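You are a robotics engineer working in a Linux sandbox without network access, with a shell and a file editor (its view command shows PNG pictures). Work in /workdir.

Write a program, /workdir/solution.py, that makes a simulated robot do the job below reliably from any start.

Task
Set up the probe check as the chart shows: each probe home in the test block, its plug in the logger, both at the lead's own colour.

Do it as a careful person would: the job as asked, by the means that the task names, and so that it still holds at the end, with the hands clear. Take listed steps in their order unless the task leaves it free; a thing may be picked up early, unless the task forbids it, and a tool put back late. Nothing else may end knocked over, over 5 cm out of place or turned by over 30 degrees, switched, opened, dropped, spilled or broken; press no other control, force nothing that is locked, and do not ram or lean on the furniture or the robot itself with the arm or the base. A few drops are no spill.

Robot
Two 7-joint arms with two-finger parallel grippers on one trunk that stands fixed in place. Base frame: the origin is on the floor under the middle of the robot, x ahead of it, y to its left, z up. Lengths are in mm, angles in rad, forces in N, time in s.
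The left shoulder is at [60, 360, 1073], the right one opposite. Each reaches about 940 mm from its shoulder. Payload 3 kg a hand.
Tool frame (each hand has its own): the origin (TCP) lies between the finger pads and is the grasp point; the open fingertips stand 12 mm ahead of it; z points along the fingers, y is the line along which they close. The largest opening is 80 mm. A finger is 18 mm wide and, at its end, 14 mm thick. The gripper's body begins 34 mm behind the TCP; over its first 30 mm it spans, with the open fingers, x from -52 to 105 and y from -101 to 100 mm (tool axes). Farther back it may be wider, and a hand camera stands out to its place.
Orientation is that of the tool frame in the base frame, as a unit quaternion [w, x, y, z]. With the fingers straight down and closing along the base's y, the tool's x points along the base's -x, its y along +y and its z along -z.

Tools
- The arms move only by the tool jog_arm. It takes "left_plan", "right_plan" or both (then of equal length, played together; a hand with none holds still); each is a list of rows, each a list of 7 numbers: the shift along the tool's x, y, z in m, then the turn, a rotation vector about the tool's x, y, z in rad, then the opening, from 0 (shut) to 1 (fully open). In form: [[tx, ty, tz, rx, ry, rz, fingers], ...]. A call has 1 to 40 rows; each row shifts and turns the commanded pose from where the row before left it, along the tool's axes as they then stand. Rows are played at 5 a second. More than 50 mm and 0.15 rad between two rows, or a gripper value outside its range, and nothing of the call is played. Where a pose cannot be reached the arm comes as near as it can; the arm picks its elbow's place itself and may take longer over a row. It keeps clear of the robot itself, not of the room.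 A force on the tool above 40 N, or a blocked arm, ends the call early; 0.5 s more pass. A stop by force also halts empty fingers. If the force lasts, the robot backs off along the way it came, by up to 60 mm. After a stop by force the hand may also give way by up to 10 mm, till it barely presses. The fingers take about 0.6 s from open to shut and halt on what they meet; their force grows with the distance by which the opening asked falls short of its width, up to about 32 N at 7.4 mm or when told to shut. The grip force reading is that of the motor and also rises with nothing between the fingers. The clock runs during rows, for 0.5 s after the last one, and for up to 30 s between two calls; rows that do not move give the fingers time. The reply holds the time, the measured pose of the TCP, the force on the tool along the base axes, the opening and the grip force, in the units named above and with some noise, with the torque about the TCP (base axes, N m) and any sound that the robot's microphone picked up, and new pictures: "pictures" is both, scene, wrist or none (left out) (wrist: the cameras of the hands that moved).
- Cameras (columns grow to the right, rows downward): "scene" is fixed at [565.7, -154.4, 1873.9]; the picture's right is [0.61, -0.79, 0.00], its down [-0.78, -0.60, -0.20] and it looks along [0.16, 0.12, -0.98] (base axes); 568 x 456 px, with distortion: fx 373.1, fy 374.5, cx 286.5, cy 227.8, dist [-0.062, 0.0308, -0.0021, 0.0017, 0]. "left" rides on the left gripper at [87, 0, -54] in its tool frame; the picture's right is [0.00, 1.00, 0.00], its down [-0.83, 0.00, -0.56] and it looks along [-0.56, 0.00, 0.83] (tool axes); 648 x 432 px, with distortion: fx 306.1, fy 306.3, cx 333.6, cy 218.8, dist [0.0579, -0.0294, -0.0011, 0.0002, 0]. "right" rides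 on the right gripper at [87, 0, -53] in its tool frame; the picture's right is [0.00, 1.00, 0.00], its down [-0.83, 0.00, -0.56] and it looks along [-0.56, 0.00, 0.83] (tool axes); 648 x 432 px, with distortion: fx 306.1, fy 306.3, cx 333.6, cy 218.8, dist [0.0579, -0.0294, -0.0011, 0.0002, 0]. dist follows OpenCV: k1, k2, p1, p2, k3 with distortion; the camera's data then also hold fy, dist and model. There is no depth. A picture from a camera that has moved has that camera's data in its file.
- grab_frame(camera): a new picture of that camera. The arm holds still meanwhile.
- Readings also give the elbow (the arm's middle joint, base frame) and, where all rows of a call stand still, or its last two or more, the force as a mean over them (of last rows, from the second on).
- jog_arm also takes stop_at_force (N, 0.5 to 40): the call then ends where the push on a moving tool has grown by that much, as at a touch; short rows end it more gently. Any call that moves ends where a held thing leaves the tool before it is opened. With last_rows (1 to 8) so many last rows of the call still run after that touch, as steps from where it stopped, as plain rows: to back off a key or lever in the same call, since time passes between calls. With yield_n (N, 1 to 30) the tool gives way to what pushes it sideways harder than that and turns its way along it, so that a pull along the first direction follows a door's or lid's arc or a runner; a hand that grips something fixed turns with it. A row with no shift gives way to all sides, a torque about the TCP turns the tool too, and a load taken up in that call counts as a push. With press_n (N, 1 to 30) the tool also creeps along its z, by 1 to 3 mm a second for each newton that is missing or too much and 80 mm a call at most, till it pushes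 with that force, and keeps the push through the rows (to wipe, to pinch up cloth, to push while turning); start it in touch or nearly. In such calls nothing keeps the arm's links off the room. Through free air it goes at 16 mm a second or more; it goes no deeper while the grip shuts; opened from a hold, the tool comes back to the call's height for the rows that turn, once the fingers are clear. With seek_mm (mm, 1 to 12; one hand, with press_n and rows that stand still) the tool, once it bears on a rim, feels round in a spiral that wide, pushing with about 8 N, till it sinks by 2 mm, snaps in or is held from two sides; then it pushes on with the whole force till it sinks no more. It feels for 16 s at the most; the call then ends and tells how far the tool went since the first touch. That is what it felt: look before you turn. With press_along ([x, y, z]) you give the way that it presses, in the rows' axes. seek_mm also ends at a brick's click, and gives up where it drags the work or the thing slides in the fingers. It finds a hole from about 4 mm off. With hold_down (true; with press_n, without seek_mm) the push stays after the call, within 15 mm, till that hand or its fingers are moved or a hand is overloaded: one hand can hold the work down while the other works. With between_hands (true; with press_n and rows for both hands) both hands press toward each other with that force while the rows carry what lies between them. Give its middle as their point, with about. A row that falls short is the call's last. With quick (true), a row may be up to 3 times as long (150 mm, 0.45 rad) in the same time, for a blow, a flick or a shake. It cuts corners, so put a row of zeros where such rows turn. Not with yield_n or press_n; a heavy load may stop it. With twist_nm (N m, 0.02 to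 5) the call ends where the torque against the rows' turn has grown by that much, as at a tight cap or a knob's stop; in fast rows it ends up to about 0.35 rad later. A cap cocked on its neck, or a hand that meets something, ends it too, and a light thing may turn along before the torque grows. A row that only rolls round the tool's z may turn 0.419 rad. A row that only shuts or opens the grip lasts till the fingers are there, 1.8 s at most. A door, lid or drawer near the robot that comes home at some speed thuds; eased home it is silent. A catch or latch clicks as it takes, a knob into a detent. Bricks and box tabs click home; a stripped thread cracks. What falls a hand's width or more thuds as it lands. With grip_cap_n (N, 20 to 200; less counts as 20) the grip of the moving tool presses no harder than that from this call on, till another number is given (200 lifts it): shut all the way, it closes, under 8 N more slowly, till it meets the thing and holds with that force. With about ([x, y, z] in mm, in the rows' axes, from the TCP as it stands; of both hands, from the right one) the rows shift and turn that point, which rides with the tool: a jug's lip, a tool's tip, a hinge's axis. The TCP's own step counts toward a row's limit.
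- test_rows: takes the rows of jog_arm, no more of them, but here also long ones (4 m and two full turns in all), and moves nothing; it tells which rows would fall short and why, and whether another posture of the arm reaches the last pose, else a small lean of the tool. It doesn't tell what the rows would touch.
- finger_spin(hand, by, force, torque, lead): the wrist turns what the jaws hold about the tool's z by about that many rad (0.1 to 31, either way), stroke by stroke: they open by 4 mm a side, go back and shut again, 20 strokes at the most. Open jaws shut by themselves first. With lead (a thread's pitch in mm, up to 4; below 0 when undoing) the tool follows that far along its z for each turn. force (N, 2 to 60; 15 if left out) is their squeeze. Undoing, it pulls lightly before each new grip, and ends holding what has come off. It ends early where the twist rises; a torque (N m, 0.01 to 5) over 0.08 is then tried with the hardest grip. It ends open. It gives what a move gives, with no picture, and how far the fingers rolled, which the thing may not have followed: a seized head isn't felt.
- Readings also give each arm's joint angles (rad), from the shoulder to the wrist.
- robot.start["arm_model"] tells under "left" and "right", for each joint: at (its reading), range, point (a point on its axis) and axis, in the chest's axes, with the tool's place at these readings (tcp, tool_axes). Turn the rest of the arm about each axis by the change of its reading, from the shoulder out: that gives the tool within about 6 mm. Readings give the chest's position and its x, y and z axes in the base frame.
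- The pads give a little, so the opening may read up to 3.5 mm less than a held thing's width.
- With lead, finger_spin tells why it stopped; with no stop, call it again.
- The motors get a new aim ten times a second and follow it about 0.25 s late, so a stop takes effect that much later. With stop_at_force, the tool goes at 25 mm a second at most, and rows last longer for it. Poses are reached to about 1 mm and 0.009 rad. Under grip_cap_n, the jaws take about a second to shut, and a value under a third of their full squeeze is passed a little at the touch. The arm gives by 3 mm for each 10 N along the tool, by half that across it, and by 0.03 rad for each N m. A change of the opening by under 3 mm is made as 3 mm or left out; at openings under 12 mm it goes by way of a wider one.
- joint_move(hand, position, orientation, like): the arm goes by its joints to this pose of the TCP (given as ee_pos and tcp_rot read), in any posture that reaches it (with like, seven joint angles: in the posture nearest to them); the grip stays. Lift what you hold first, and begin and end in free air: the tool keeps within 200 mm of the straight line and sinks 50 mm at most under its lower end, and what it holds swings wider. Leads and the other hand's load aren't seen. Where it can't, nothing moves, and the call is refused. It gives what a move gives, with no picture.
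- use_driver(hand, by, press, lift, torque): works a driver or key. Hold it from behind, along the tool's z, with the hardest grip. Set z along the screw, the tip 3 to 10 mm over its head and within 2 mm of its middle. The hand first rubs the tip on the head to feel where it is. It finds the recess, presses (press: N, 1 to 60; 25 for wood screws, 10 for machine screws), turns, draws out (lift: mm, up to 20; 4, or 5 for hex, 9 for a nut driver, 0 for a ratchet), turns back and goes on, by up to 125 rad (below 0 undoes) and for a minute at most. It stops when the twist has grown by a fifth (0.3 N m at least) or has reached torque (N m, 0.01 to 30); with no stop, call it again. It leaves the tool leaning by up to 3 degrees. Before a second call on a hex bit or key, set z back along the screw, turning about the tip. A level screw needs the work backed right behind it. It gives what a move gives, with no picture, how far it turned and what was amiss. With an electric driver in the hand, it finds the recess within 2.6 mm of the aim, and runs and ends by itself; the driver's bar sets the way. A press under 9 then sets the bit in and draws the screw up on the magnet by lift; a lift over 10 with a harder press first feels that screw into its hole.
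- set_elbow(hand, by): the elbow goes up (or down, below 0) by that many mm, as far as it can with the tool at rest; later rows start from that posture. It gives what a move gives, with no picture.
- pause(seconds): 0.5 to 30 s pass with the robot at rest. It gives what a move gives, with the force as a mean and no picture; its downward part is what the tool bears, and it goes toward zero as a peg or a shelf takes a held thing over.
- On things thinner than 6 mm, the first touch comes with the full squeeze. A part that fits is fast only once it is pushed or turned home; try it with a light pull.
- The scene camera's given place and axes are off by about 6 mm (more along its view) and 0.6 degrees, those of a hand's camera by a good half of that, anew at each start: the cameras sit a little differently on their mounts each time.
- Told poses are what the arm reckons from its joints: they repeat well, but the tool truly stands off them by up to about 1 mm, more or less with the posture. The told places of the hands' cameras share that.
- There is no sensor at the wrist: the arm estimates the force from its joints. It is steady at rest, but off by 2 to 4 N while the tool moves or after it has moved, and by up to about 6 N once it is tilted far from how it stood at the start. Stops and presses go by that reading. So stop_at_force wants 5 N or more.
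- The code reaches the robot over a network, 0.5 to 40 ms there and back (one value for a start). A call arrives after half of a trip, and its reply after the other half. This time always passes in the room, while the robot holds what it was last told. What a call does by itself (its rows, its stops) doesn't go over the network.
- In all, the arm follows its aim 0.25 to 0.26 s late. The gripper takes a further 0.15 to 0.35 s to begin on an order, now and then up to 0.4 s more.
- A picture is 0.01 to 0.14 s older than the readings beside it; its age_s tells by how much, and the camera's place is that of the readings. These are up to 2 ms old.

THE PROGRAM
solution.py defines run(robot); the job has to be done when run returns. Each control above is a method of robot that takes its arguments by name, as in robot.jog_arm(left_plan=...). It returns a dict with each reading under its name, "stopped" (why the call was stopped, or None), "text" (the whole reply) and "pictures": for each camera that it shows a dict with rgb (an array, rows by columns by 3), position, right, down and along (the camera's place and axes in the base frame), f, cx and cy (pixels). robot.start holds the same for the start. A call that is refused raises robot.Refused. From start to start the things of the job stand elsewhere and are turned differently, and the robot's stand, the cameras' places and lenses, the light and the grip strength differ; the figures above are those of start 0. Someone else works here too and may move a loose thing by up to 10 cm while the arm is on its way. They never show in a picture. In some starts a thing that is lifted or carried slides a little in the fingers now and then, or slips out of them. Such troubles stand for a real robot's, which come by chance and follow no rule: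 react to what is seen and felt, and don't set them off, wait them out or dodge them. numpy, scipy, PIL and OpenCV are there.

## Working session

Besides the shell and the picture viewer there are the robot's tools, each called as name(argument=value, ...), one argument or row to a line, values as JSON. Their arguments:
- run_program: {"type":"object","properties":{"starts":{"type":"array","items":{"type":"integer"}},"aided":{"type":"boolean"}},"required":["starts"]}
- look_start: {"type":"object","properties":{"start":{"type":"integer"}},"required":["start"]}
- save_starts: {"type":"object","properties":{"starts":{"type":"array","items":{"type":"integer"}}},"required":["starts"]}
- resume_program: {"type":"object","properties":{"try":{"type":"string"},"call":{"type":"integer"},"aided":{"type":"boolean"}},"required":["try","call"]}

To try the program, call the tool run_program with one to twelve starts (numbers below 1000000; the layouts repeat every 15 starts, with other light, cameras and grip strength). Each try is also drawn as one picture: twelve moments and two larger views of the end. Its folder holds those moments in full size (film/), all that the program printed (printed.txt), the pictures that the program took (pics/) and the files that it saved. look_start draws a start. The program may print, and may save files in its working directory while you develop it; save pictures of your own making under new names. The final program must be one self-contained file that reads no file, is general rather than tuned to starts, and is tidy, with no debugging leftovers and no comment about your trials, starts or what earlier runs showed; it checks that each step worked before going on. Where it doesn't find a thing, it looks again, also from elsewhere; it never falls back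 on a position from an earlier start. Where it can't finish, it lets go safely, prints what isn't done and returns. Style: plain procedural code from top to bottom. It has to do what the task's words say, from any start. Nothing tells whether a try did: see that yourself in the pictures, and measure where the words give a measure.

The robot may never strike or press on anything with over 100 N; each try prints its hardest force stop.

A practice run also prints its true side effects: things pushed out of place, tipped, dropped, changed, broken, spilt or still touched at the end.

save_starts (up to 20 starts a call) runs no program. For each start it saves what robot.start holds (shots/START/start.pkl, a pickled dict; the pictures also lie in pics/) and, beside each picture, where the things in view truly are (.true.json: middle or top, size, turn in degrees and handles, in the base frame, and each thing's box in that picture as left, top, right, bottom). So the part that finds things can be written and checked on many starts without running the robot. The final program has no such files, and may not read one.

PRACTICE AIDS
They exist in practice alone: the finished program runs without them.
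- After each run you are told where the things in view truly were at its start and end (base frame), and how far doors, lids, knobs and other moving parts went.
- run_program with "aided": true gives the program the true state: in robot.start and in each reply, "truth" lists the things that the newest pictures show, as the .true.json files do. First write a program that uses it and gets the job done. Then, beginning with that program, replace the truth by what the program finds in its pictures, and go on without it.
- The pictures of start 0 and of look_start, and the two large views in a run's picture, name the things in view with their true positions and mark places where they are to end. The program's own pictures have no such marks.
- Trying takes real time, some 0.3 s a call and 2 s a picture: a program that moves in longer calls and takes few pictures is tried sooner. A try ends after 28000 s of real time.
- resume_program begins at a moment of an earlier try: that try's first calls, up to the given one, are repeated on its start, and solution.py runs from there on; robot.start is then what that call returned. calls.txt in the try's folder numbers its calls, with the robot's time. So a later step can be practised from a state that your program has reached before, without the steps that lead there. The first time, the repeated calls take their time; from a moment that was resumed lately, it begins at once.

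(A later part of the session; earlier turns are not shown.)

```bash
cd /workdir && ls && ls dev runs && wc -l dev/p*.py dev/debug.py && cat build.sh
```

```text
__pycache__
ba0.py
ba1.py
base.py
build.sh
cam.py
col0.py
dev
geo1.py
mont.py
pics
reach.py
runs
shots
show.sh
solution.py
start0
tile.py
dev:
collect.py
data.pkl
debug.py
gt.pkl
m1.py
p1_look.py
p2_move.py
p3_pick.py
p4_seat.py
t1.py
t2.py
t3.py
t4.py
t5.py
t6.py
t7.py
t8.py
t9.py
v1.py
v2.py
v3.py

runs:
002_start0
003_start0
003_start3
004_start0
005_start0
006_start0
007_start0
008_start0
009_start0
009_start1
009_start2
009_start3
009_start4
009_start5
009_start6
009_start7
010_start10
010_start11
010_start12
010_start13
010_start14
010_start8
010_start9
011_start1
011_start8
  349 dev/p1_look.py
  148 dev/p2_move.py
  204 dev/p3_pick.py
   97 dev/p4_seat.py
   29 dev/debug.py
  827 total
#!/bin/bash
# build.sh [final]
cd /workdir
if [ "$1" = final ]; then cat dev/p[0-9]_*.py | grep -v '#DEBUG$' > solution.py; else cat dev/p[0-9]_*.py dev/debug.py > solution.py; fi
python -m py_compile solution.py
```

```bash
cd /workdir && cat dev/p1_look.py
```

```text
"""Set up the probe check: each probe into the test block and its plug into the logger, colour by colour.

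Lengths are in mm and angles in rad, in the base frame. A hand's attitude is (yaw, pitch, roll), all zero with the
fingers down and the camera on the robot's side. An end's pose is (x, y, z, heading, tilt) of the middle of its grip.
"""
import cv2
import numpy as np
from scipy.optimize import linear_sum_assignment
from scipy.spatial.transform import Rotation

DEG = np.pi / 180
UP = np.array([0.0, 0.0, 1.0])
SIDE = {"left": 1, "right": -1}
TABLE = 740.0
SPACING = 32.0
DISC = 12.3

# The block takes the probes, the logger the plugs: height of the sockets, of the top above them, and so on.
UNITS = {
    "probe": dict(height=22.0, top=24.25, label=9.65, depth=60.0, width=136.0),
    "plug": dict(height=80.0, top=45.4, label=13.1, depth=95.0, width=136.0),
}
# Half length and radius of an end's grip, and the length of its pin.
ENDS = {"probe": dict(half=21.3, radius=7.3, pin=39.1), "plug": dict(half=13.5, radius=6.4, pin=13.3)}
# Hue in degrees and its tolerance, range of saturation, range of log brightness: all against the bare table.
COLOURS = {
    "red": (-3, 15, 0.5, 9.0, -9.0, 9.0),
    "blue": (232, 22, 0.4, 9.0, -9.0, 9.0),
    "green": (148, 25, 0.35, 9.0, -9.0, 9.0),
    "yellow": (86, 11, 0.45, 9.0, -9.0, 9.0),
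    "white": (243, 30, 0.07, 0.33, -0.25, 9.0),
    "brown": (24, 30, 0.11, 0.56, -1.6, -0.08),
    "purple": (292, 24, 0.35, 9.0, -9.0, 9.0),
    "orange": (48, 20, 0.45, 9.0, -0.9, 9.0),
}

world = {}


# ---------------------------------------------------------------- geometry and fitting

def unit(vectors):
    return vectors / (np.linalg.norm(vectors, axis=-1, keepdims=True) + 1e-9)


def ramp(x, low, high):
    return np.clip((x - low) / (high - low), 0.0, 1.0)


def direction(heading, tilt=0.0):
    heading, tilt = np.broadcast_arrays(heading, tilt)
    return np.stack([np.cos(heading) * np.cos(tilt), np.sin(heading) * np.cos(tilt), np.sin(tilt)], -1)


def nearest_turn(angle, near):
    return angle + 2 * np.pi * np.round((near - angle) / (2 * np.pi))


def combinations(*choices):
    return np.stack(np.meshgrid(*choices, indexing="ij"), -1).reshape(-1, len(choices)).astype(float)


def grid(x0, x1, y0, y1, z, step):
    x, y = np.meshgrid(np.arange(x0, x1, step), np.arange(y0, y1, step), indexing="ij")
    return np.stack([x, y, np.full(x.shape, z)], -1).astype(float)


def solve(residuals, prior, spread, start, tolerance, rounds=6):
    """Robust Gauss-Newton fit of pixel residuals, held to a prior."""
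    x, spread = np.array(start, float), np.asarray(spread, float)
    for _ in range(rounds):
        r = residuals(x)
        jacobian = np.array([(residuals(x + 1e-3 * s) - r) / 1e-3 for s in np.diag(spread)]).T
        weights = 0.25 / (1 + (r / tolerance) ** 2)
        normal = (jacobian.T * weights) @ jacobian + np.eye(len(x))
        x -= spread * np.linalg.solve(normal, jacobian.T @ (weights * r) + (x - prior) / spread)
    return x


def climb(score, start, spread, rounds=8, count=200):
    """Random search that narrows down on the best scores."""
    random, best, spread = np.random.default_rng(0), np.array(start, float), np.array(spread, float)
    for _ in range(rounds):
        trials = best + spread * random.standard_normal((count, len(best)))
        trials[0] = best
        elite = trials[np.argsort(-score(trials))[:count // 8]]
        best, spread = elite.mean(0), 0.3 * spread + 0.7 * elite.std(0)
    return best, float(score(best[None])[0])


# ---------------------------------------------------------------- pictures

def with_fix(view, fix):
    """The view with its camera shifted (mm) and turned (centirad) from where it is told to be."""
    return dict(view, position=view["told"] + fix[:3] @ view["told_axes"],
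                axes=Rotation.from_rotvec(fix[3:6] / 100).as_matrix() @ view["told_axes"])


def plain_view(picture, fix):
    u, _, v = np.linalg.svd(np.array([picture[k] for k in ("right", "down", "along")], float))
    rgb = cv2.GaussianBlur(np.asarray(picture["rgb"], np.float32), (0, 0), 0.6)
    return with_fix(dict(picture, rgb=rgb, told=np.array(picture["position"], float), told_axes=u @ v), fix)


def project(view, points):
    q = (points - view["position"]) @ view["axes"].T
    depth = np.maximum(q[..., 2], 1e-3)
    x, y = np.clip(q[..., 0] / depth, -1.5, 1.5), np.clip(q[..., 1] / depth, -1.5, 1.5)
    k1, k2, p1, p2, k3 = view["dist"]
    r = x * x + y * y
    s = 1 + r * (k1 + r * (k2 + r * k3))
    u = x * s + 2 * p1 * x * y + p2 * (r + 2 * x * x)
    v = y * s + p1 * (r + 2 * y * y) + 2 * p2 * x * y
    return np.stack([view["f"] * u + view["cx"], view["fy"] * v + view["cy"]], -1)


def sample(image, pixels, outside=0.0):
    flat = pixels.reshape(-1, 2).astype(np.float32)
    count = len(flat)
    flat = np.pad(flat, ((0, 512 - count % 512), (0, 0))).reshape(-1, 512, 2)
    values = cv2.remap(image, flat, None, cv2.INTER_LINEAR, borderValue=(outside,) * 4)
    return values.reshape((-1,) + image.shape[2:])[:count].reshape(pixels.shape[:-1] + image.shape[2:])


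def chroma(rgb):
    logs = np.log(rgb + 4.0)
    return np.stack([logs[..., 0] - logs[..., 1], logs[..., 1] - logs[..., 2]], -1)


def table_colour(view):
    """The commonest colour on the table's top: the white balance for this camera."""
    colours = sample(view["rgb"], project(view, grid(520, 900, -450, 450, TABLE, 5)), -1e3).reshape(-1, 3)
    colours = colours[colours.min(1) > 50]
    tints = chroma(colours)
    centre = np.median(tints, 0)
    for share in (60, 45, 30, 30):
        distance = np.linalg.norm(tints - centre, axis=1)
        near = distance <= np.percentile(distance, share)
        centre = tints[near].mean(0)
    return np.median(colours[near], 0)


def add_shades(view, table):
    """Adds to the view how much each pixel looks like each lead's colour, like black and like bare table."""
    tint = chroma(view["rgb"]) - chroma(table)
    hue, saturation = np.arctan2(tint[..., 1], tint[..., 0]) / DEG, np.hypot(tint[..., 0], tint[..., 1])
    value, bare = np.log(view["rgb"].max(2) + 4.0), saturation < 0.05
    value -= np.median(value[bare]) if bare.mean() > 0.15 else np.log(0.9 * table.max())
    view.update(soft=np.sqrt(view["rgb"]), value=value.astype(np.float32), shades={})
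    view["vivid"] = ramp(np.linalg.norm(tint + [0.05, 0.12], axis=2), 0.15, 0.45).astype(np.float32)
    view["black"] = (ramp(value, -0.5, -1.2) * ramp(saturation, 0.7, 0.4)).astype(np.float32)
    view["bare"] = (ramp(saturation, 0.14, 0.07) * ramp(value, -1.2, -0.8)).astype(np.float32)
    for name, (centre, width, least, most, darkest, brightest) in COLOURS.items():
        shade = ramp(np.abs((hue - centre + 180) % 360 - 180), 1.25 * width, 0.75 * width)
        shade *= ramp(saturation, 0.7 * least, 1.3 * least) * ramp(saturation, 1.15 * most, 0.85 * most)
        shade *= ramp(value, darkest - 0.2, darkest + 0.2) * ramp(value, brightest + 0.1, brightest - 0.1)
        view["shades"][name] = shade.astype(np.float32)
    return view


def find_edges(view, pixels, across, span, width=1.5):
    """The strongest edge within span of each pixel, along the given directions, and whether it is a clear one."""
    steps = np.reshape(span, (-1, 1)) * np.linspace(-1, 1, 41) + np.zeros((len(pixels), 1))
    lines, half = pixels[:, None] + steps[..., None] * across[:, None], 0.5 * across[:, None]
    slope = np.linalg.norm(sample(view["soft"], lines + half, np.nan) - sample(view["soft"], lines - half, np.nan), axis=2)
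    inside, slope = np.isfinite(slope).all(1), np.nan_to_num(slope) + 1e-4
    peak = steps[np.arange(len(steps)), slope.argmax(1)]
    weights = slope ** 3 * (np.abs(steps - peak[:, None]) < np.reshape(width, (-1, 1)))
    found = pixels + ((weights * steps).sum(1) / weights.sum(1))[:, None] * across
    return found, inside & (slope.max(1) > 0.25) & (np.abs(peak) < 0.95 * span)


# ---------------------------------------------------------------- the rows of sockets: (x, y, z, yaw) of their middles

def row_axes(row):
    return np.array([direction(row[3]), direction(row[3] + np.pi / 2), UP])


def socket_place(kind, colour):
    row = world["rows"][kind]
    return row[:3] + SPACING * (3.5 - world["order"][kind].index(colour)) * row_axes(row)[1]


def row_marks(kind):
    """Points on each socket's coloured disc and on its label on the top, in the row's axes."""
    shape = UNITS[kind]
    marks = [(0, 9.5 * np.cos(a), 9.5 * np.sin(a)) for a in np.arange(4) * np.pi / 2]
    marks += [(shape["label"] + a, b, shape["top"]) for a in (-4.5, 4.5) for b in (-6.5, 6.5)]
    return np.array(marks) + SPACING * (3.5 - np.arange(8))[:, None, None] * [0, 1, 0]


def search_row(view, kind):
    """The best place for a row of eight evenly spaced patches of colour, and its score."""
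    shape, step, layers = UNITS[kind], 2.0, []
    for height in (shape["height"], shape["height"] + shape["top"]):
        points = grid(450, 1050, -450, 450, TABLE + height, step)
        layers.append(cv2.GaussianBlur(sample(view["vivid"], project(view, points)), (0, 0), 0.8))
    best = (None, -np.inf)
    for yaw in np.arange(-30, 30.1, 1.5) * DEG:
        score = 0.0
        for layer, back, spread in zip(layers, (0.0, shape["label"]), (7.0, 5.0)):
            kernel = np.zeros((101, 161), np.float32)
            marks = [(SPACING * (k - 3.5) + side, 1 / 16) for k in range(8) for side in (-spread, spread)]
            for along, weight in marks + [(SPACING * (k - 3), -1 / 7) for k in range(7)]:
                spot = (along * direction(yaw + np.pi / 2) + back * direction(yaw)) / step
                kernel[50 + round(spot[0]), 80 + round(spot[1])] += weight
            score = score + cv2.filter2D(layer, -1, kernel, borderType=cv2.BORDER_CONSTANT) / 2
        at = np.unravel_index(score.argmax(), score.shape)
        if score[at] > best[1]:
            best = (np.array([*points[at][:2], TABLE + shape["height"], yaw]), float(score[at]))
    return best


def read_colours(view, kind, row):
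    """Gives each socket its colour; the row may be a socket or two off. Returns row, colours and how well they match."""
    best = (row, None, -1.0)
    for shift in (0, -1, 1, -2, 2):
        moved = row + [*(shift * SPACING * row_axes(row)[1]), 0]
        pixels = project(view, moved[:3] + row_marks(kind) @ row_axes(moved))
        match = np.array([sample(shade, pixels).mean(1) for shade in view["shades"].values()]).T
        sockets, colours = linear_sum_assignment(-match)
        if match[sockets, colours].mean() > best[2]:
            best = (moved, [list(COLOURS)[c] for c in colours], match[sockets, colours].mean())
    return best


def row_outline(kind):
    shape, points, normals = UNITS[kind], [], []
    for k in range(8):
        middle = np.array([0.0, SPACING * (3.5 - k), 0.0])
        for angle in np.arange(32) * np.pi / 16:
            normals.append([0.0, np.cos(angle), np.sin(angle)])
            points.append(middle + DISC * np.array(normals[-1]))
        for along in (-0.6, -0.2, 0.2, 0.6):
            for a, b in ((1, along), (-1, along), (along, 1), (along, -1)):
                normals.append([int(a), int(b), 0.0])
                points.append(middle + [shape["label"] + 7.0 * a, 9.0 * b, shape["top"]])
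    return np.array(points), np.array(normals)


def trace_row(view, kind, row, reach):
    """Where the outlines of the discs and labels show in the picture, within reach (mm) of their expected places."""
    local, normals = row_outline(kind)
    points, normals = row[:3] + local @ row_axes(row), normals @ row_axes(row)
    tangents = np.cross(normals, np.where(local[:, 2:] > DISC + 1, UP, row_axes(row)[0]))
    pixels = project(view, points)
    across = unit(project(view, points + 0.5 * tangents) - pixels)[:, ::-1] * [1, -1]
    scale = np.sum((project(view, points + normals) - pixels) * across, 1)
    across, scale = across * np.sign(scale)[:, None], np.abs(scale)
    found, clear = find_edges(view, pixels, across, np.maximum(reach * scale, 2.0), np.maximum(0.6 * scale, 1.5))
    gap = np.maximum(1.2 * scale, 2.0)[:, None] * across
    for k, colour in enumerate(world["order"][kind]):
        part, shade = slice(48 * k, 48 * k + 48), view["shades"][colour]
        clear[part] &= sample(shade, found[part] - gap[part]) - sample(shade, found[part] + gap[part]) > 0.4
    clear &= scale > 0.3
    return local[clear], found[clear], across[clear]


def row_misfit(view, row, edges):
    local, found, across = edges
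    return np.sum((project(view, row[:3] + local @ row_axes(row)) - found) * across, 1)


def fit_row(view, kind):
    """The row's pose in this picture and the edges that show it, or None. Looks near its last place, then farther."""
    last, marks = world["rows"][kind], row_marks(kind)
    near, far = np.arange(-14, 14.1, 1.0), np.arange(-130, 130.1, 3.25)
    for trials in (combinations(near, near, [0], [0]), combinations(far, far, [0], np.arange(-24, 25, 3) * DEG)):
        score = []
        for turn in np.unique(trials[:, 3]):
            rows = last + trials[trials[:, 3] == turn]
            points = rows[:, None, None, :3] + marks @ row_axes(rows[0])
            seen = [sample(view["shades"][c], project(view, points[:, k])) for k, c in enumerate(world["order"][kind])]
            score.append(np.c_[np.sum(seen, (0, 2)), rows])
        score = np.concatenate(score)
        start = row = score[score[:, 0] >= score[:, 0].max() - 0.3, 1:].mean(0)
        for reach in (3.5, 2.0, 1.0):
            edges = trace_row(view, kind, row, reach)
            row = solve(lambda r: row_misfit(view, r, edges), start, [4.0, 4.0, 1.0, 0.02], row, reach / 3, 4)
        if np.sum(np.abs(row_misfit(view, row, edges)) < 0.7) >= max(35, 0.6 * len(edges[0])):
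            return row, edges
    return None


def unit_box(kind):
    """Middle, axes and half sizes of the block or the logger."""
    shape, row = UNITS[kind], world["rows"][kind]
    tall = shape["height"] + shape["top"]
    middle = np.array([*(row[:3] + shape["depth"] / 2 * row_axes(row)[0])[:2], TABLE + tall / 2])
    return middle, row_axes(row), np.array([shape["depth"] / 2, shape["width"], tall / 2])


def hidden(view, points):
    """Whether the block or the logger stands between the camera and each point."""
    result = np.zeros(points.shape[:-1], bool)
    for kind in UNITS:
        middle, axes, half = unit_box(kind)
        start, way = (view["position"] - middle) @ axes.T, (points - view["position"]) @ axes.T + 1e-9
        low, high = (-half - start) / way, (half - start) / way
        result |= np.minimum(low, high).max(-1) < np.minimum(np.maximum(low, high).min(-1), 1.0)
    return result


# ---------------------------------------------------------------- the ends of the leads

def end_score(view, colour, kind, poses):
    """How well the picture shows this end at each of the poses: about 1.6 at best."""
    half, radius, pin = (ENDS[kind][k] for k in ("half", "radius", "pin"))
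    centres, along = poses[:, :3], direction(poses[:, 3], poses[:, 4])
    sight = unit(centres - view["position"])
    across = unit(np.cross(along, sight))
    ahead = np.sign(np.sum(along * sight, 1))[:, None] * np.cross(along, across)
    axes = np.stack([along, across, ahead], 1)

    def read(image, points):
        return sample(image, project(view, centres[:, None] + np.array(points) @ axes))

    shade, stations = view["shades"][colour], np.linspace(1.2 - half, half - 1.2, 7)
    grip = read(shade, [(s, k * (radius - 1.5), 0) for s in stations for k in (-1, 0, 1)]).mean(1)
    beside = read(shade, [(s, k * (radius + 1.3), 0) for s in stations for k in (-1, 1)]).mean(1)
    beyond = read(shade, [(s * (half + d), k * 4, s * 0.7 * radius) for k in (-1, 1) for s, d in ((1, 1.5), (1, 5), (-1, 1.5))])
    boot = read(view["black"], [(-half - s, k * 1.2, -2) for s in (2, 5, 8) for k in (-1, 1)]).mean(1)
    lines = read(view["value"], [(s, k, 0) for s in np.linspace(half + 6, half + pin - 2, 5) for k in (-5, -1, 0, 1, 5)])
    lines = lines.reshape(-1, 5, 5)
    metal = ramp(np.abs(lines[..., 1:4] - lines[..., [0, 4]].mean(2, keepdims=True)).mean(2), 0.0, 0.25).mean(1)
    return grip * (1 + 0.5 * boot + 0.2 * metal) - 0.6 * beside - 0.5 * beyond.mean(1)


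def spot_ends(view, colour, floor=TABLE):
    """Everything in the picture that may be an end of this lead, lying on a level at this height; the best first."""
    points = grid(460, 1030, -750, 750, floor + 7.0, 1.5)
    plan = cv2.blur(sample(view["shades"][colour], project(view, points)), (7, 7))
    count, labels = cv2.connectedComponents((plan > 0.62).astype(np.uint8))
    found = []
    for label in range(1, count):
        blob = points[labels == label]
        if not 8 < len(blob) < 900 or hidden(view, blob).mean() > 0.5:
            continue
        middle = blob.mean(0)
        main = np.linalg.svd(blob - middle, full_matrices=False)[2][0]
        tries = []
        for kind in ENDS:
            for turn in (0, np.pi):
                start = [*middle[:2], floor + ENDS[kind]["radius"], np.arctan2(main[1], main[0]) + turn, 0.0]
                pose, score = climb(lambda poses: end_score(view, colour, kind, poses), start, [5, 5, 0, 0.25, 0], 7, 120)
                tries.append(dict(kind=kind, pose=pose, score=score))
        found.append(max(tries, key=lambda end: end["score"]))
    return sorted(found, key=lambda end: -end["score"])
```

```bash
cd /workdir && cat dev/p2_move.py dev/p3_pick.py
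```

```text
# ---------------------------------------------------------------- moving the hands

def orientation(angles):
    angles = np.asarray(angles, float)
    return Rotation.from_euler("ZYX", angles * [1, -1, 1]).as_matrix() * [-1.0, 1.0, -1.0]


def bearing(hand, position):
    return np.arctan2(position[..., 1] - 360.0 * SIDE[hand], position[..., 0] - 60.0)


def wrist_yaw(hand, position, yaw):
    """The same yaw, counted in the turn that the last joint can give."""
    return nearest_turn(yaw, bearing(hand, position) - 45 * DEG * SIDE[hand])


def spare_reach(hand, position, angles):
    """How many mm the arm has to spare at this pose; below zero it is out of reach or past the last joint's end."""
    fingers = orientation(angles)[..., 2]
    arm = position - 207.0 * fingers - [60.0, 360.0 * SIDE[hand], 1073.0]
    along = np.sum(arm * fingers, -1)
    spare = 719.4 - np.hypot(along, np.sqrt(np.sum(arm * arm, -1) - along ** 2) - 88.0)
    twist = np.abs(SIDE[hand] * (np.asarray(angles)[..., 0] - bearing(hand, position)) / DEG + 45)
    return np.minimum(spare, 3 * (158 - twist))


def tool_pose(hand):
    reading = world["reading"]
    position = np.array(reading[hand + "_ee_pos"], float)
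    w, x, y, z = reading[hand + "_tcp_rot"]
    axes = Rotation.from_quat([x, y, z, w]).as_matrix()
    angles = Rotation.from_matrix(axes * [-1.0, 1.0, -1.0]).as_euler("ZYX") * [1, -1, 1]
    angles[0] = nearest_turn(angles[0], bearing(hand, position) + SIDE[hand] * reading[hand + "_joint angles"][6])
    return position, angles


def path_rows(hand, path, grip, step):
    (position, angles), rows = tool_pose(hand), []
    axes = orientation(angles)
    for goal, goal_angles in path:
        goal, goal_angles = np.asarray(goal, float), np.asarray(goal_angles, float)
        count = int(max(np.linalg.norm(goal - position) / step, np.linalg.norm(goal_angles - angles) / 0.13)) + 1
        for i in range(1, count + 1):
            after = orientation(angles + (goal_angles - angles) * i / count)
            shift, turn = (goal - position) @ axes / count / 1000, Rotation.from_matrix(axes.T @ after).as_rotvec()
            rows.append([*map(float, shift), *map(float, turn), grip])
            axes = after
        position, angles = goal, goal_angles
    return rows


def move(hand, *path, opening=None, step=40.0, rest=0, picture=False, **options):
    """Takes the hand through the poses (position, angles) and then rests for some rows. Returns the reply."""
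    grip = world["grip"][hand] if opening is None else float(opening) / 80.0
    rows = path_rows(hand, path, grip, step) + [[0.0] * 6 + [grip]] * rest
    for first in range(0, len(rows), 40):
        pictures = "wrist" if picture and first + 40 >= len(rows) else "none"
        reading = world["robot"].jog_arm(**{hand + "_plan": rows[first:first + 40]}, pictures=pictures, **options)
        world["reading"], world["grip"][hand] = reading, grip
        trace(hand, reading, path)  #DEBUG
        if reading["stopped"]:
            break
    return reading


def look(hand, *path, **options):
    """Moves the hand, lets it settle and returns what its camera sees."""
    reading = move(hand, *path, rest=3, picture=True, **options)
    if reading["stopped"]:
        reading = move(hand, rest=3, picture=True)
    view = plain_view(reading["pictures"][hand], world["fix"][hand])
    keep(hand, reading)  #DEBUG
    if hand not in world["table"]:
        world["table"][hand] = table_colour(view)
    return add_shades(view, world["table"][hand])


def route(hand, position, angles, height=TABLE + 160):
    """A way to a pose that goes over the logger, and turns the hand only well in front of the chart."""
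    start, attitude = tool_pose(hand)
    position, angles = np.asarray(position, float), np.asarray(angles, float)
    way = [([*start[:2], max(start[2], height)], attitude), ([min(start[0], 720), start[1], max(start[2], height)], attitude),
           ([min(position[0], 720), position[1], max(position[2], height)], angles),
           ([*position[:2], max(position[2], height)], angles), (position, angles)]
    before = [(start, attitude)] + way
    return [b for a, b in zip(before, way) if np.linalg.norm(np.subtract(a[0], b[0])) > 1 or b is way[2]]


def park(hand):
    if world["parked"].get(hand) is not True:
        move(hand, *route(hand, (390, 450 * SIDE[hand], TABLE + 290), (0, 0, 0)))
        world["parked"][hand] = True


def use(hand):
    """Gets the other hand out of the way."""
    park("right" if hand == "left" else "left")
    world["parked"][hand] = False


# ---------------------------------------------------------------- finding the block and the logger

def find_rows(hand, view):
    """Finds both rows and the order of their colours in a view that shows them whole."""
    found = {kind: read_colours(view, kind, search_row(view, kind)[0]) for kind in UNITS}
    note("rows", hand, [(f[0], round(float(f[2]), 2), "".join(c[0] for c in f[1])) for f in found.values()])  #DEBUG
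    if min(match for _, _, match in found.values()) < 0.55:
        return False
    world["rows"] = {kind: row for kind, (row, _, _) in found.items()}
    world["order"] = {kind: order for kind, (_, order, _) in found.items()}
    return True


def locate_units():
    for hand, y in (("left", 0), ("right", 0), ("left", 150), ("right", -150), ("left", 300), ("right", -300)):
        use(hand)
        if find_rows(hand, look(hand, *route(hand, (560, y, TABLE + 260), (0, 12 * DEG, 0)), opening=80)):
            return True
    return False


def calibrate(hand):
    """Finds how the hand's camera truly sits on its mount, from several views of the sockets."""
    use(hand)
    side, middle, seen = SIDE[hand], world["rows"]["probe"], []
    prior = x = np.r_[np.zeros(6), world["rows"]["probe"], world["rows"]["plug"]]
    for dx, dy, z, yaw, pitch, roll in ((-110, 30, 250, 0, 10, 0), (-80, 30, 140, 0, 8, 0), (-60, -20, 110, 25, 5, 0),
                                        (20, 40, 180, 0, -10, 0), (-50, 110, 110, -35, 10, 0), (-60, 70, 150, 0, 22, -15)):
        position = (middle[0] + dx, middle[1] + side * dy, TABLE + z)
        angles = np.array([side * yaw, pitch, side * roll]) * DEG
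        view = look(hand, *([(position, angles)] if seen else route(hand, position, angles)), opening=80)
        for i, kind in enumerate(UNITS):
            fit = fit_row(view, kind)
            if fit:
                seen.append((view, i, fit[1]))
        if not seen:
            continue

        def residuals(x):
            return np.concatenate([row_misfit(with_fix(v, x), x[6 + 4 * i:10 + 4 * i], edges) for v, i, edges in seen])

        x = solve(residuals, prior, [3, 3, 4, 0.6, 0.6, 0.6] + 2 * [20, 20, 1, 0.1], x, 2.0, 3)
        x = solve(residuals, prior, [3, 3, 4, 0.6, 0.6, 0.6] + 2 * [20, 20, 1, 0.1], x, 0.4, 5)
        world["fix"][hand], world["rows"] = x[:6], {"probe": x[6:10], "plug": x[10:14]}
    note("calibrated", hand, x, len(seen), np.median(np.abs(residuals(x))).round(2))  #DEBUG
    return len(seen) >= 6


# ---------------------------------------------------------------- finding an end and planning its grasp

def note_wall(view):
    """Records how far back the table is free, before something large and white: the chart."""
    points = grid(840, 1100, -750, 750, TABLE, 2.0)
    pixels = project(view, points)
    white = (sample(view["shades"]["white"], pixels) > 0.5) & (pixels[..., 1] < 305) & ~hidden(view, points)
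    white = cv2.morphologyEx(white.astype(np.uint8), cv2.MORPH_OPEN, np.ones((4, 24), np.uint8))
    white = cv2.morphologyEx(cv2.morphologyEx(white, cv2.MORPH_CLOSE, np.ones((13, 13), np.uint8)), cv2.MORPH_OPEN, np.ones((15, 15), np.uint8))
    front = np.where(white.any(0), points[white.argmax(0), 0, 0], 1100.0)
    world["wall"] = np.minimum(world["wall"], cv2.erode(front[None], np.ones((1, 21), np.uint8))[0])


def seated_pose(kind, colour):
    row = world["rows"][kind]
    return np.r_[socket_place(kind, colour) - ENDS[kind]["half"] * direction(row[3]), row[3], 0.0]


def loose_ends(view, colour, floor=TABLE):
    """The well seen ends of this lead, leaving out those that are home."""
    ends = [end for end in spot_ends(view, colour, floor) if end["score"] > 1.0 and (end["kind"], colour) not in world["home"]]
    for kind in ENDS:
        if (kind, colour) in world["home"]:
            seat = project(view, seated_pose(kind, colour)[:3])
            size = 25 * view["f"] / np.linalg.norm(seated_pose(kind, colour)[:3] - view["position"])
            ends = [end for end in ends if np.linalg.norm(project(view, end["pose"][:3]) - seat) > size]
    return ends


def survey():
    """Looks over the table on both sides and notes where the ends lie."""
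    best = {}
    for hand, side in SIDE.items():
        use(hand)
        y = world["rows"]["probe"][1] + 230 * side
        for x, z, pitch in ((640, 230, -12), (720, 250, 2)):
            view = look(hand, *route(hand, (x, y, TABLE + z), (0, pitch * DEG, 0)), opening=80)
            tag("survey")  #DEBUG
            note_wall(view)
            for colour in COLOURS:
                for end in loose_ends(view, colour):
                    if end["score"] > best.get((end["kind"], colour), 0):
                        best[end["kind"], colour], world["ends"][end["kind"], colour] = end["score"], end["pose"]


def search_end(kind, colour):
    """Looks for an end from one place after another, beginning where it is likely to be. Returns its pose or None."""
    middle = world["rows"]["probe"][1]
    guess = world["ends"].get((kind, colour), world["ends"].get(("plug", colour), np.array([600.0, middle])))
    side = 1 if guess[1] > middle else -1
    places = [(np.clip(guess[0] + 10, 600, 740), guess[1], 200, 0)]
    for s in (side, -side):
        places += [(620, middle + 220 * s, 230, 0), (740, middle + 260 * s, 230, 0), (580, middle + 40 * s, 200, 0),
                   (660, middle + 300 * s, 200, -70 * s), (660, middle + 450 * s, 260, 0)]
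    for x, y, z, yaw in places:
        hand = "left" if y > 0 else "right"
        if world["parked"].get(hand) and abs(y) < 120:
            hand = "right" if y > 0 else "left"
        use(hand)
        view = look(hand, *route(hand, (x, y, TABLE + z), (yaw * DEG, -10 * DEG, 0)), opening=80)
        tag("search")  #DEBUG
        for end in loose_ends(view, colour):
            if end["kind"] == kind:
                return end["pose"]
    return None


def hand_points(openings):
    """Points on the outside of the hand in the tool frame, for each opening; the first eight are the fingertips."""
    body = [(x, y, -35) for x in (-19, 19) for y in np.arange(-88, 89, 22)]
    body += [(x, y, z) for x in (-31, 31) for y in np.arange(-90, 91, 22.5) for z in (-46, -75, -110)]
    body += [(x, y, z) for x in (-18, 18) for y in (-101, 101) for z in (-45, -75, -110)]
    body += [(x, y, z) for y in (-24, 0, 24) for x, z in ((-52, -45), (-52, -81), (60, -45), (87, -43), (107, -68), (85, -95))]
    fingers = np.array([(x, s * y, z) for z, thick in ((12, 14), (-5, 19), (-22, 25)) for x in (-9, 9) for s in (-1, 1)
                        for y in (0.01, thick)])
    fingers = fingers + np.reshape(openings, (-1, 1, 1)) / 2 * np.sign(fingers) * [0, 1, 0]
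    return np.concatenate([fingers, np.broadcast_to(body, (len(fingers), len(body), 3))], 1)


def clearance(positions, angles, openings, beside=None):
    """The least distance from the hand to the block, the logger, the ends that are home, the chart and the table."""
    points = positions[:, None] + hand_points(openings) @ np.swapaxes(orientation(angles), 1, 2)
    boxes = [unit_box(kind) for kind in UNITS]
    for kind, colour in world["home"]:
        if kind != beside:
            size = np.array([ENDS[kind]["half"] + 5, ENDS[kind]["radius"], ENDS[kind]["radius"]])
            axes = row_axes(world["rows"][kind])
            boxes.append((seated_pose(kind, colour)[:3] - 5 * axes[0], axes, size))
    wall = world["wall"][np.clip((points[..., 1] + 750) / 2, 0, 749).astype(int)]
    least = np.minimum((wall + 0.15 * (points[..., 2] - TABLE) - points[..., 0]).min(1), (points[:, 24:, 2] - TABLE - 12).min(1))
    for middle, axes, half in boxes:
        out = np.abs((points - middle) @ axes.T) - half
        least = np.minimum(least, (np.linalg.norm(np.maximum(out, 0), axis=2) + np.minimum(out.max(2), 0)).min(1))
    return least


def holding_pose(held, centre, heading, roll=0.0):
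    """The hand's pose that puts the held end (middle and axis in the tool frame) level at this place and heading."""
    axes = orientation((heading, np.arctan2(held[1][2], -held[1][0]), roll))
    axes = Rotation.from_rotvec(np.cross(axes @ held[1], direction(heading))).as_matrix() @ axes
    angles = Rotation.from_matrix(axes * [-1.0, 1.0, -1.0]).as_euler("ZYX") * [1, -1, 1]
    angles[0] = nearest_turn(angles[0], heading)
    return centre - axes @ held[0], angles


def seating_roll(hand, kind, colour, held):
    """The least sideways lean with which this hand can push the held end home, or None."""
    seat = seated_pose(kind, colour)
    for roll in np.array([0, 3, -3, 6, -6]) * DEG:
        position, angles = holding_pose(held, seat[:3], seat[3], roll)
        if spare_reach(hand, position, angles) > 15 and clearance(position[None], angles[None], [18.0], kind)[0] > 1.5:
            return roll
    return None


def planned_hold(shift, pitch, depth=7.5):
    axis = np.array([-np.cos(pitch), 0.0, np.sin(pitch)])
    return np.array([0.0, 0.0, depth]) - shift * axis, axis


def clutter_cost(view, kind, pose, positions, angles, openings):
    """How much of other things lies where the fingers would come down, or between them and the end."""
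    points = grid(pose[0] - 70, pose[0] + 70, pose[1] - 70, pose[1] + 70, pose[2] - 2, 1.0)
    local = np.abs((points - pose[:3]) @ np.array([direction(pose[3]), direction(pose[3] + np.pi / 2)]).T)
    own = (local[..., 0] < ENDS[kind]["half"] + 12) & (local[..., 1] < ENDS[kind]["radius"] + 1.5)
    taken = ((sample(view["bare"], project(view, points), 1.0) < 0.5) & ~own).astype(np.uint8)
    thick = cv2.morphologyEx(taken, cv2.MORPH_OPEN, cv2.getStructuringElement(cv2.MORPH_ELLIPSE, (9, 9)))
    tips = np.array([(x, s * y, 10.0) for x in np.arange(-10, 11, 4) for s in (-1, 1) for y in np.arange(-5, 16, 2.5) + 0.01])
    sides = np.array([s for _ in range(6) for s in (-1, 1) for _ in range(9)])
    tips = tips + openings[:, None, None] / 2 * sides[:, None] * [0, 1, 0]
    spots = (positions[:, None] + tips @ np.swapaxes(orientation(angles), 1, 2) - points[0, 0])[..., [1, 0]]
    return 25 * sample(taken.astype(np.float32), spots).mean(1) + 100 * sample(thick.astype(np.float32), spots).mean(1)


def plan_grasp(kind, colour, pose, view=None, hands=tuple(SIDE)):
    """The best way to take an end that lies at this pose, or None. One that does not allow seating it costs more."""
    radius, along = ENDS[kind]["radius"], direction(pose[3], pose[4])
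    shifts = (1.0, -3.0, 5.0, -7.0) if kind == "probe" else (-2.5, -5.0, 2.0)
    shift, slant, pitch, roll, turn, gap = combinations(
        shifts, np.arange(-45, 46, 15) * DEG, np.arange(-12, 25, 6) * DEG, np.arange(-8, 9, 4) * DEG, (0, np.pi), (5.0, 2.5)).T
    openings = 2 * radius / np.cos(slant) + 18 * np.tan(np.abs(slant)) + 2 * gap
    angles = np.stack([pose[3] + slant + turn, pitch, roll], 1)
    axes, grips = orientation(angles), pose[:3] + shift[:, None] * along
    lowest = (hand_points(openings)[:, :8] @ axes[:, 2, :, None])[..., 0].min(1)
    depth = np.maximum(7.0, (TABLE + 1.0 - grips[:, 2] - lowest) / -axes[:, 2, 2])
    positions = grips - depth[:, None] * axes[:, :, 2]
    room = np.minimum(clearance(positions, angles, openings), clearance(positions - 35 * axes[:, :, 2], angles, openings))
    cost = (np.abs(pitch / DEG - 12) / 10 + (slant / DEG / 18) ** 2 + np.abs(roll / DEG) / 4 + np.abs(shift - shifts[0]) / 8
            + (5 - gap) / 4 + 3 * ramp(depth, 9.0, 12.0) + 3 * ramp(room, 12, 2) + 1e3 * ((room < 2) | (depth > 12)))
    if view is not None:
        cost = cost + clutter_cost(view, kind, pose, positions, angles, openings)
    plans = []
    for hand in hands:
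        angles[:, 0] = wrist_yaw(hand, positions, angles[:, 0])
        spare, direct = spare_reach(hand, positions, angles), np.zeros(len(cost), bool)
        for s, p in combinations(shifts, np.unique(pitch[pitch >= 0])):
            if seating_roll(hand, kind, colour, planned_hold(s, p)) is not None:
                direct |= (shift == s) & (pitch == p) & (turn == 0)
        total = cost + 3 * ramp(spare, 25, 5) + 1e3 * (spare < 5) + 14 * ~direct + ramp(spare, 150, 25) + 0.3 * world["parked"][hand]
        i = total.argmin()
        note("plan", hand, round(total[i], 1), "shift", shift[i], "slant", round(slant[i] / DEG), (angles[i] / DEG).round(), "open", round(openings[i]), "depth", round(depth[i], 1), "room", round(room[i]), "spare", round(spare[i]), direct[i])  #DEBUG
        plans.append(dict(cost=total[i], hand=hand, position=positions[i], angles=angles[i].copy(), opening=openings[i], grip=grips[i]))
    plan = min(plans, key=lambda p: p["cost"])
    return plan if plan["cost"] < 1e3 else None


def take(kind, colour, pose):
    """Looks at the end from close by, grasps it and lifts it. Returns the hand and the hold, or None."""
    plan = plan_grasp(kind, colour, pose)
    for _ in range(3):
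        if plan is None:
            return None
        hand, back = plan["hand"], -orientation(plan["angles"])[:, 2]
        use(hand)
        view = look(hand, *route(hand, plan["position"] + 85 * back, plan["angles"]), opening=max(plan["opening"], 30))
        tag("hover")  #DEBUG
        ends = [end for end in loose_ends(view, colour) if end["kind"] == kind]
        if not ends:
            return None
        pose, _ = climb(lambda poses: end_score(view, colour, kind, poses), ends[0]["pose"], [1, 1, 0, 0.04, 0])
        world["ends"][kind, colour] = pose
        note("hover", pose, ends[0]["score"])  #DEBUG
        before, plan = plan, plan_grasp(kind, colour, pose, view)
        if plan and plan["hand"] == hand and np.linalg.norm(plan["grip"] - before["grip"]) < 25 and abs(plan["angles"][0] - before["angles"][0]) < 50 * DEG:
            break
    else:
        return None
    position, angles, back = plan["position"], plan["angles"], -orientation(plan["angles"])[:, 2]
    move(hand, (position + 60 * back, angles), (position + 22 * back, angles), opening=plan["opening"], step=20, rest=2)
    move(hand, (position, angles), step=5, rest=1, stop_at_force=9)
    reading = move(hand, opening=0, rest=4)
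    axes = orientation(tool_pose(hand)[1])
    along = direction(pose[3], pose[4]) @ axes
    axis = unit(along * [1, 0, 1])
    held = ((plan["grip"] - tool_pose(hand)[0]) @ axes * [1, 0, 1] + ((pose[:3] - plan["grip"]) @ axes @ along) * axis, axis)
    world["held"] = held  #DEBUG
    if reading[hand + "_opening"] < 8:
        move(hand, (position + 60 * back, angles), opening=plan["opening"], step=15)
        return None
    view = look(hand, (position + 20 * back, angles), (position + 20 * back + 40 * UP, angles), step=15)
    tag("lifted")  #DEBUG
    return hand, held
```

```bash
cd /workdir && cat dev/p4_seat.py dev/debug.py; cat tile.py show.sh
```

```text
# ---------------------------------------------------------------- carrying and seating

def carry(hand, kind, colour, held):
    """Takes the held end to the front of its socket so that its cord comes to lie well."""
    position, angles = tool_pose(hand)
    seat, row = seated_pose(kind, colour), world["rows"]["probe"]
    front, facing = holding_pose(held, seat[:3] - 80 * direction(seat[3]), seat[3])
    if kind == "probe":
        plug = world["ends"].get(("plug", colour), position)
        side = 1 if position[1] > row[1] else -1
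        if np.linalg.norm(plug[:2] - front[:2]) > 240:
            top = TABLE + 390
            spot = np.array([row[0] - 60, row[1] + 235 * side, 0])
            note("hoist")  #DEBUG
            move(hand, ([*position[:2], TABLE + 160], angles), ([min(plug[0] - 60, position[0]), plug[1] + 30 * side, top], angles), step=25)
            move(hand, ([spot[0] + 40, spot[1], top], angles), step=20)
            move(hand, ([spot[0] - 50, spot[1], top - 70], angles), step=15)
            move(hand, ([front[0], front[1], TABLE + 130], facing), step=25)
            world["ends"]["plug", colour] = spot
            return
        move(hand, *route(hand, [*front[:2], TABLE + 110], facing, TABLE + 110), step=25)
    else:
        lane = socket_place("probe", colour) - 110 * direction(row[3])
        move(hand, *route(hand, [*lane[:2], TABLE + 180], facing, TABLE + 150), step=25)


def seat_end(hand, kind, colour, held):
    """Brings the held end up to its socket and pushes it home. Returns whether it snapped in."""
    pin, roll = ENDS[kind]["pin"], seating_roll(hand, kind, colour, held) or 0.0

    def at(depth, rise=0.0):
        seat = seated_pose(kind, colour)
        return holding_pose(held, seat[:3] + (depth - pin) * direction(seat[3]) + rise * UP, seat[3], roll)

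    for name, path in (("high", [(-28, 45)]), ("near", [(-22, 0), (-8, 0)])):
        view = look(hand, *[at(*p) for p in path], step=25 if name == "high" else 12)
        tag(name)  #DEBUG
        fit = fit_row(view, kind)
        note("row", fit and (fit[0] - world["rows"][kind], len(fit[1][0])))  #DEBUG
        if fit:
            world["rows"][kind] = fit[0]
    move(hand, at(-4), step=2, rest=2)
    reading = move(hand, at(4.5), step=2, rest=2, stop_at_force=7)
    snapped = False
    if not reading["stopped"]:
        reading = move(hand, at(pin + 1.5), step=3, rest=2, stop_at_force=25)
        snapped = "snap" in reading["text"]
        for _ in range(3):
            if snapped:
                break
            position, angles = tool_pose(hand)
            snapped = "snap" in move(hand, (position + 1.5 * direction(world["rows"][kind][3]), angles), rest=2)["text"]
    look(hand)  #DEBUG
    tag("home" if snapped else "stuck")  #DEBUG
    return snapped


def let_go(hand):
    position, angles = tool_pose(hand)
    move(hand, opening=max(world["reading"][hand + "_opening"] + 5.5, 16), rest=3)
    move(hand, (position - 50 * orientation(angles)[:, 2], angles), step=15)


def run(robot):
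    world.update(robot=robot, reading=robot.start, grip={hand: 1.0 for hand in SIDE}, parked={hand: False for hand in SIDE},
                 fix={hand: np.zeros(6) for hand in SIDE}, table={}, home=set(), ends={}, wall=np.full(750, 1100.0))
    locate_units()
    for hand in SIDE:
        calibrate(hand)
    survey()
    note("wall", world["wall"][::25])  #DEBUG
    order = sorted(COLOURS, key=lambda colour: world["ends"].get(("probe", colour), [2000])[0])
    for colour in order:
        for kind in ENDS:
            world["job"] = (kind, colour)  #DEBUG
            note("=====", kind, colour)  #DEBUG
            for attempt in range(2):
                pose = world["ends"].get((kind, colour)) if attempt == 0 and kind == "probe" else search_end(kind, colour)
                grasp = pose is not None and take(kind, colour, pose)
                if grasp:
                    break
            if not grasp:
                print("not taken", kind, colour)
                break
            hand, held = grasp
            carry(hand, kind, colour, held)
            if seat_end(hand, kind, colour, held):
                world["home"].add((kind, colour))
            else:
                print("not seated", kind, colour)
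            let_go(hand)
        look(hand, *route(hand, world["rows"]["probe"][:3] + [-30, 0, 200], (0, -10 * DEG, 0)), opening=80)  #DEBUG
        tag("after")  #DEBUG
    for hand in SIDE:
        park(hand)
    print(len(world["home"]), "home")
import pickle, os
np.set_printoptions(precision=2, suppress=True, linewidth=250)
LOG = []
OUT = []
def note(*words):
    OUT.append(f"[{world.get('calls', 0)}] " + " ".join(str(w) for w in words))
def trace(hand, reading, path):
    world["calls"] = world.get("calls", 0) + 1
    extra = " | ".join(l for l in reading["text"].split("\n") if not l.startswith(("left_", "right_", "chest", "t:", "left joints", "right joints")))
    p, a = tool_pose(hand)
    err = np.round(p - path[-1][0], 1) if len(path) else ""
    note("   ", hand[0], reading["t"], p.round(1), (a / DEG).round(1), "err", err, "F", reading[hand + "_wrist_force"], "o", reading[hand + "_opening"], extra[:200])
def keep(hand, reading):
    LOG.append(dict(call=world["calls"], hand=hand, pic=reading["pictures"][hand], truth=reading.get("truth"), pose=tool_pose(hand), opening=reading[hand + "_opening"],
                    fix=world["fix"][hand], table=world["table"].get(hand), rows=dict(world.get("rows", {})), order=world.get("order"), job=world.get("job"), held=world.get("held"), home=set(world.get("home", ()))))
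    STATE[world["calls"]] = pickle.dumps({k: v for k, v in world.items() if k not in ("robot", "reading", "views")})
STATE = {}
def tag(name):
    LOG[-1]["tag"] = name
def finish():
    pickle.dump(LOG, open("log.pkl", "wb"))
    pickle.dump(STATE, open("state.pkl", "wb"))
    open("notes.txt", "w").write("\n".join(OUT))
_run = run
def run(robot):
    try:
        _run(robot)
    finally:
        finish()
import sys,cv2,numpy as np
def tile(files,out,cols=2,scale=1.0,rot=False):
    ims=[]
    for f in files:
        im=cv2.imread(f) if isinstance(f,str) else f
        if rot: im=np.ascontiguousarray(im[::-1,::-1])
        if scale!=1: im=cv2.resize(im,None,fx=scale,fy=scale,interpolation=cv2.INTER_CUBIC if scale>1 else cv2.INTER_AREA)
        if isinstance(f,str): cv2.putText(im,'/'.join(f.split('/')[-1:]),(4,14),0,0.5,(0,255,255),1)
        ims.append(im)
    h=max(i.shape[0] for i in ims);w=max(i.shape[1] for i in ims)
    ims=[np.pad(i,((0,h-i.shape[0]),(0,w-i.shape[1]),(0,0))) for i in ims]
    while len(ims)%cols: ims.append(np.zeros_like(ims[0]))
    cv2.imwrite(out,np.vstack([np.hstack(ims[i:i+cols]) for i in range(0,len(ims),cols)]))
if __name__=='__main__':
    tile(sys.argv[4:],sys.argv[1],int(sys.argv[2]),float(sys.argv[3]))
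#!/bin/bash
# show.sh cols scale filter
d=$(ls -d runs/* | tail -1); python3 tile.py pics/a.png $1 $2 $(ls $d/pics/*.png | grep -v /000_ | grep -E "$3")
```

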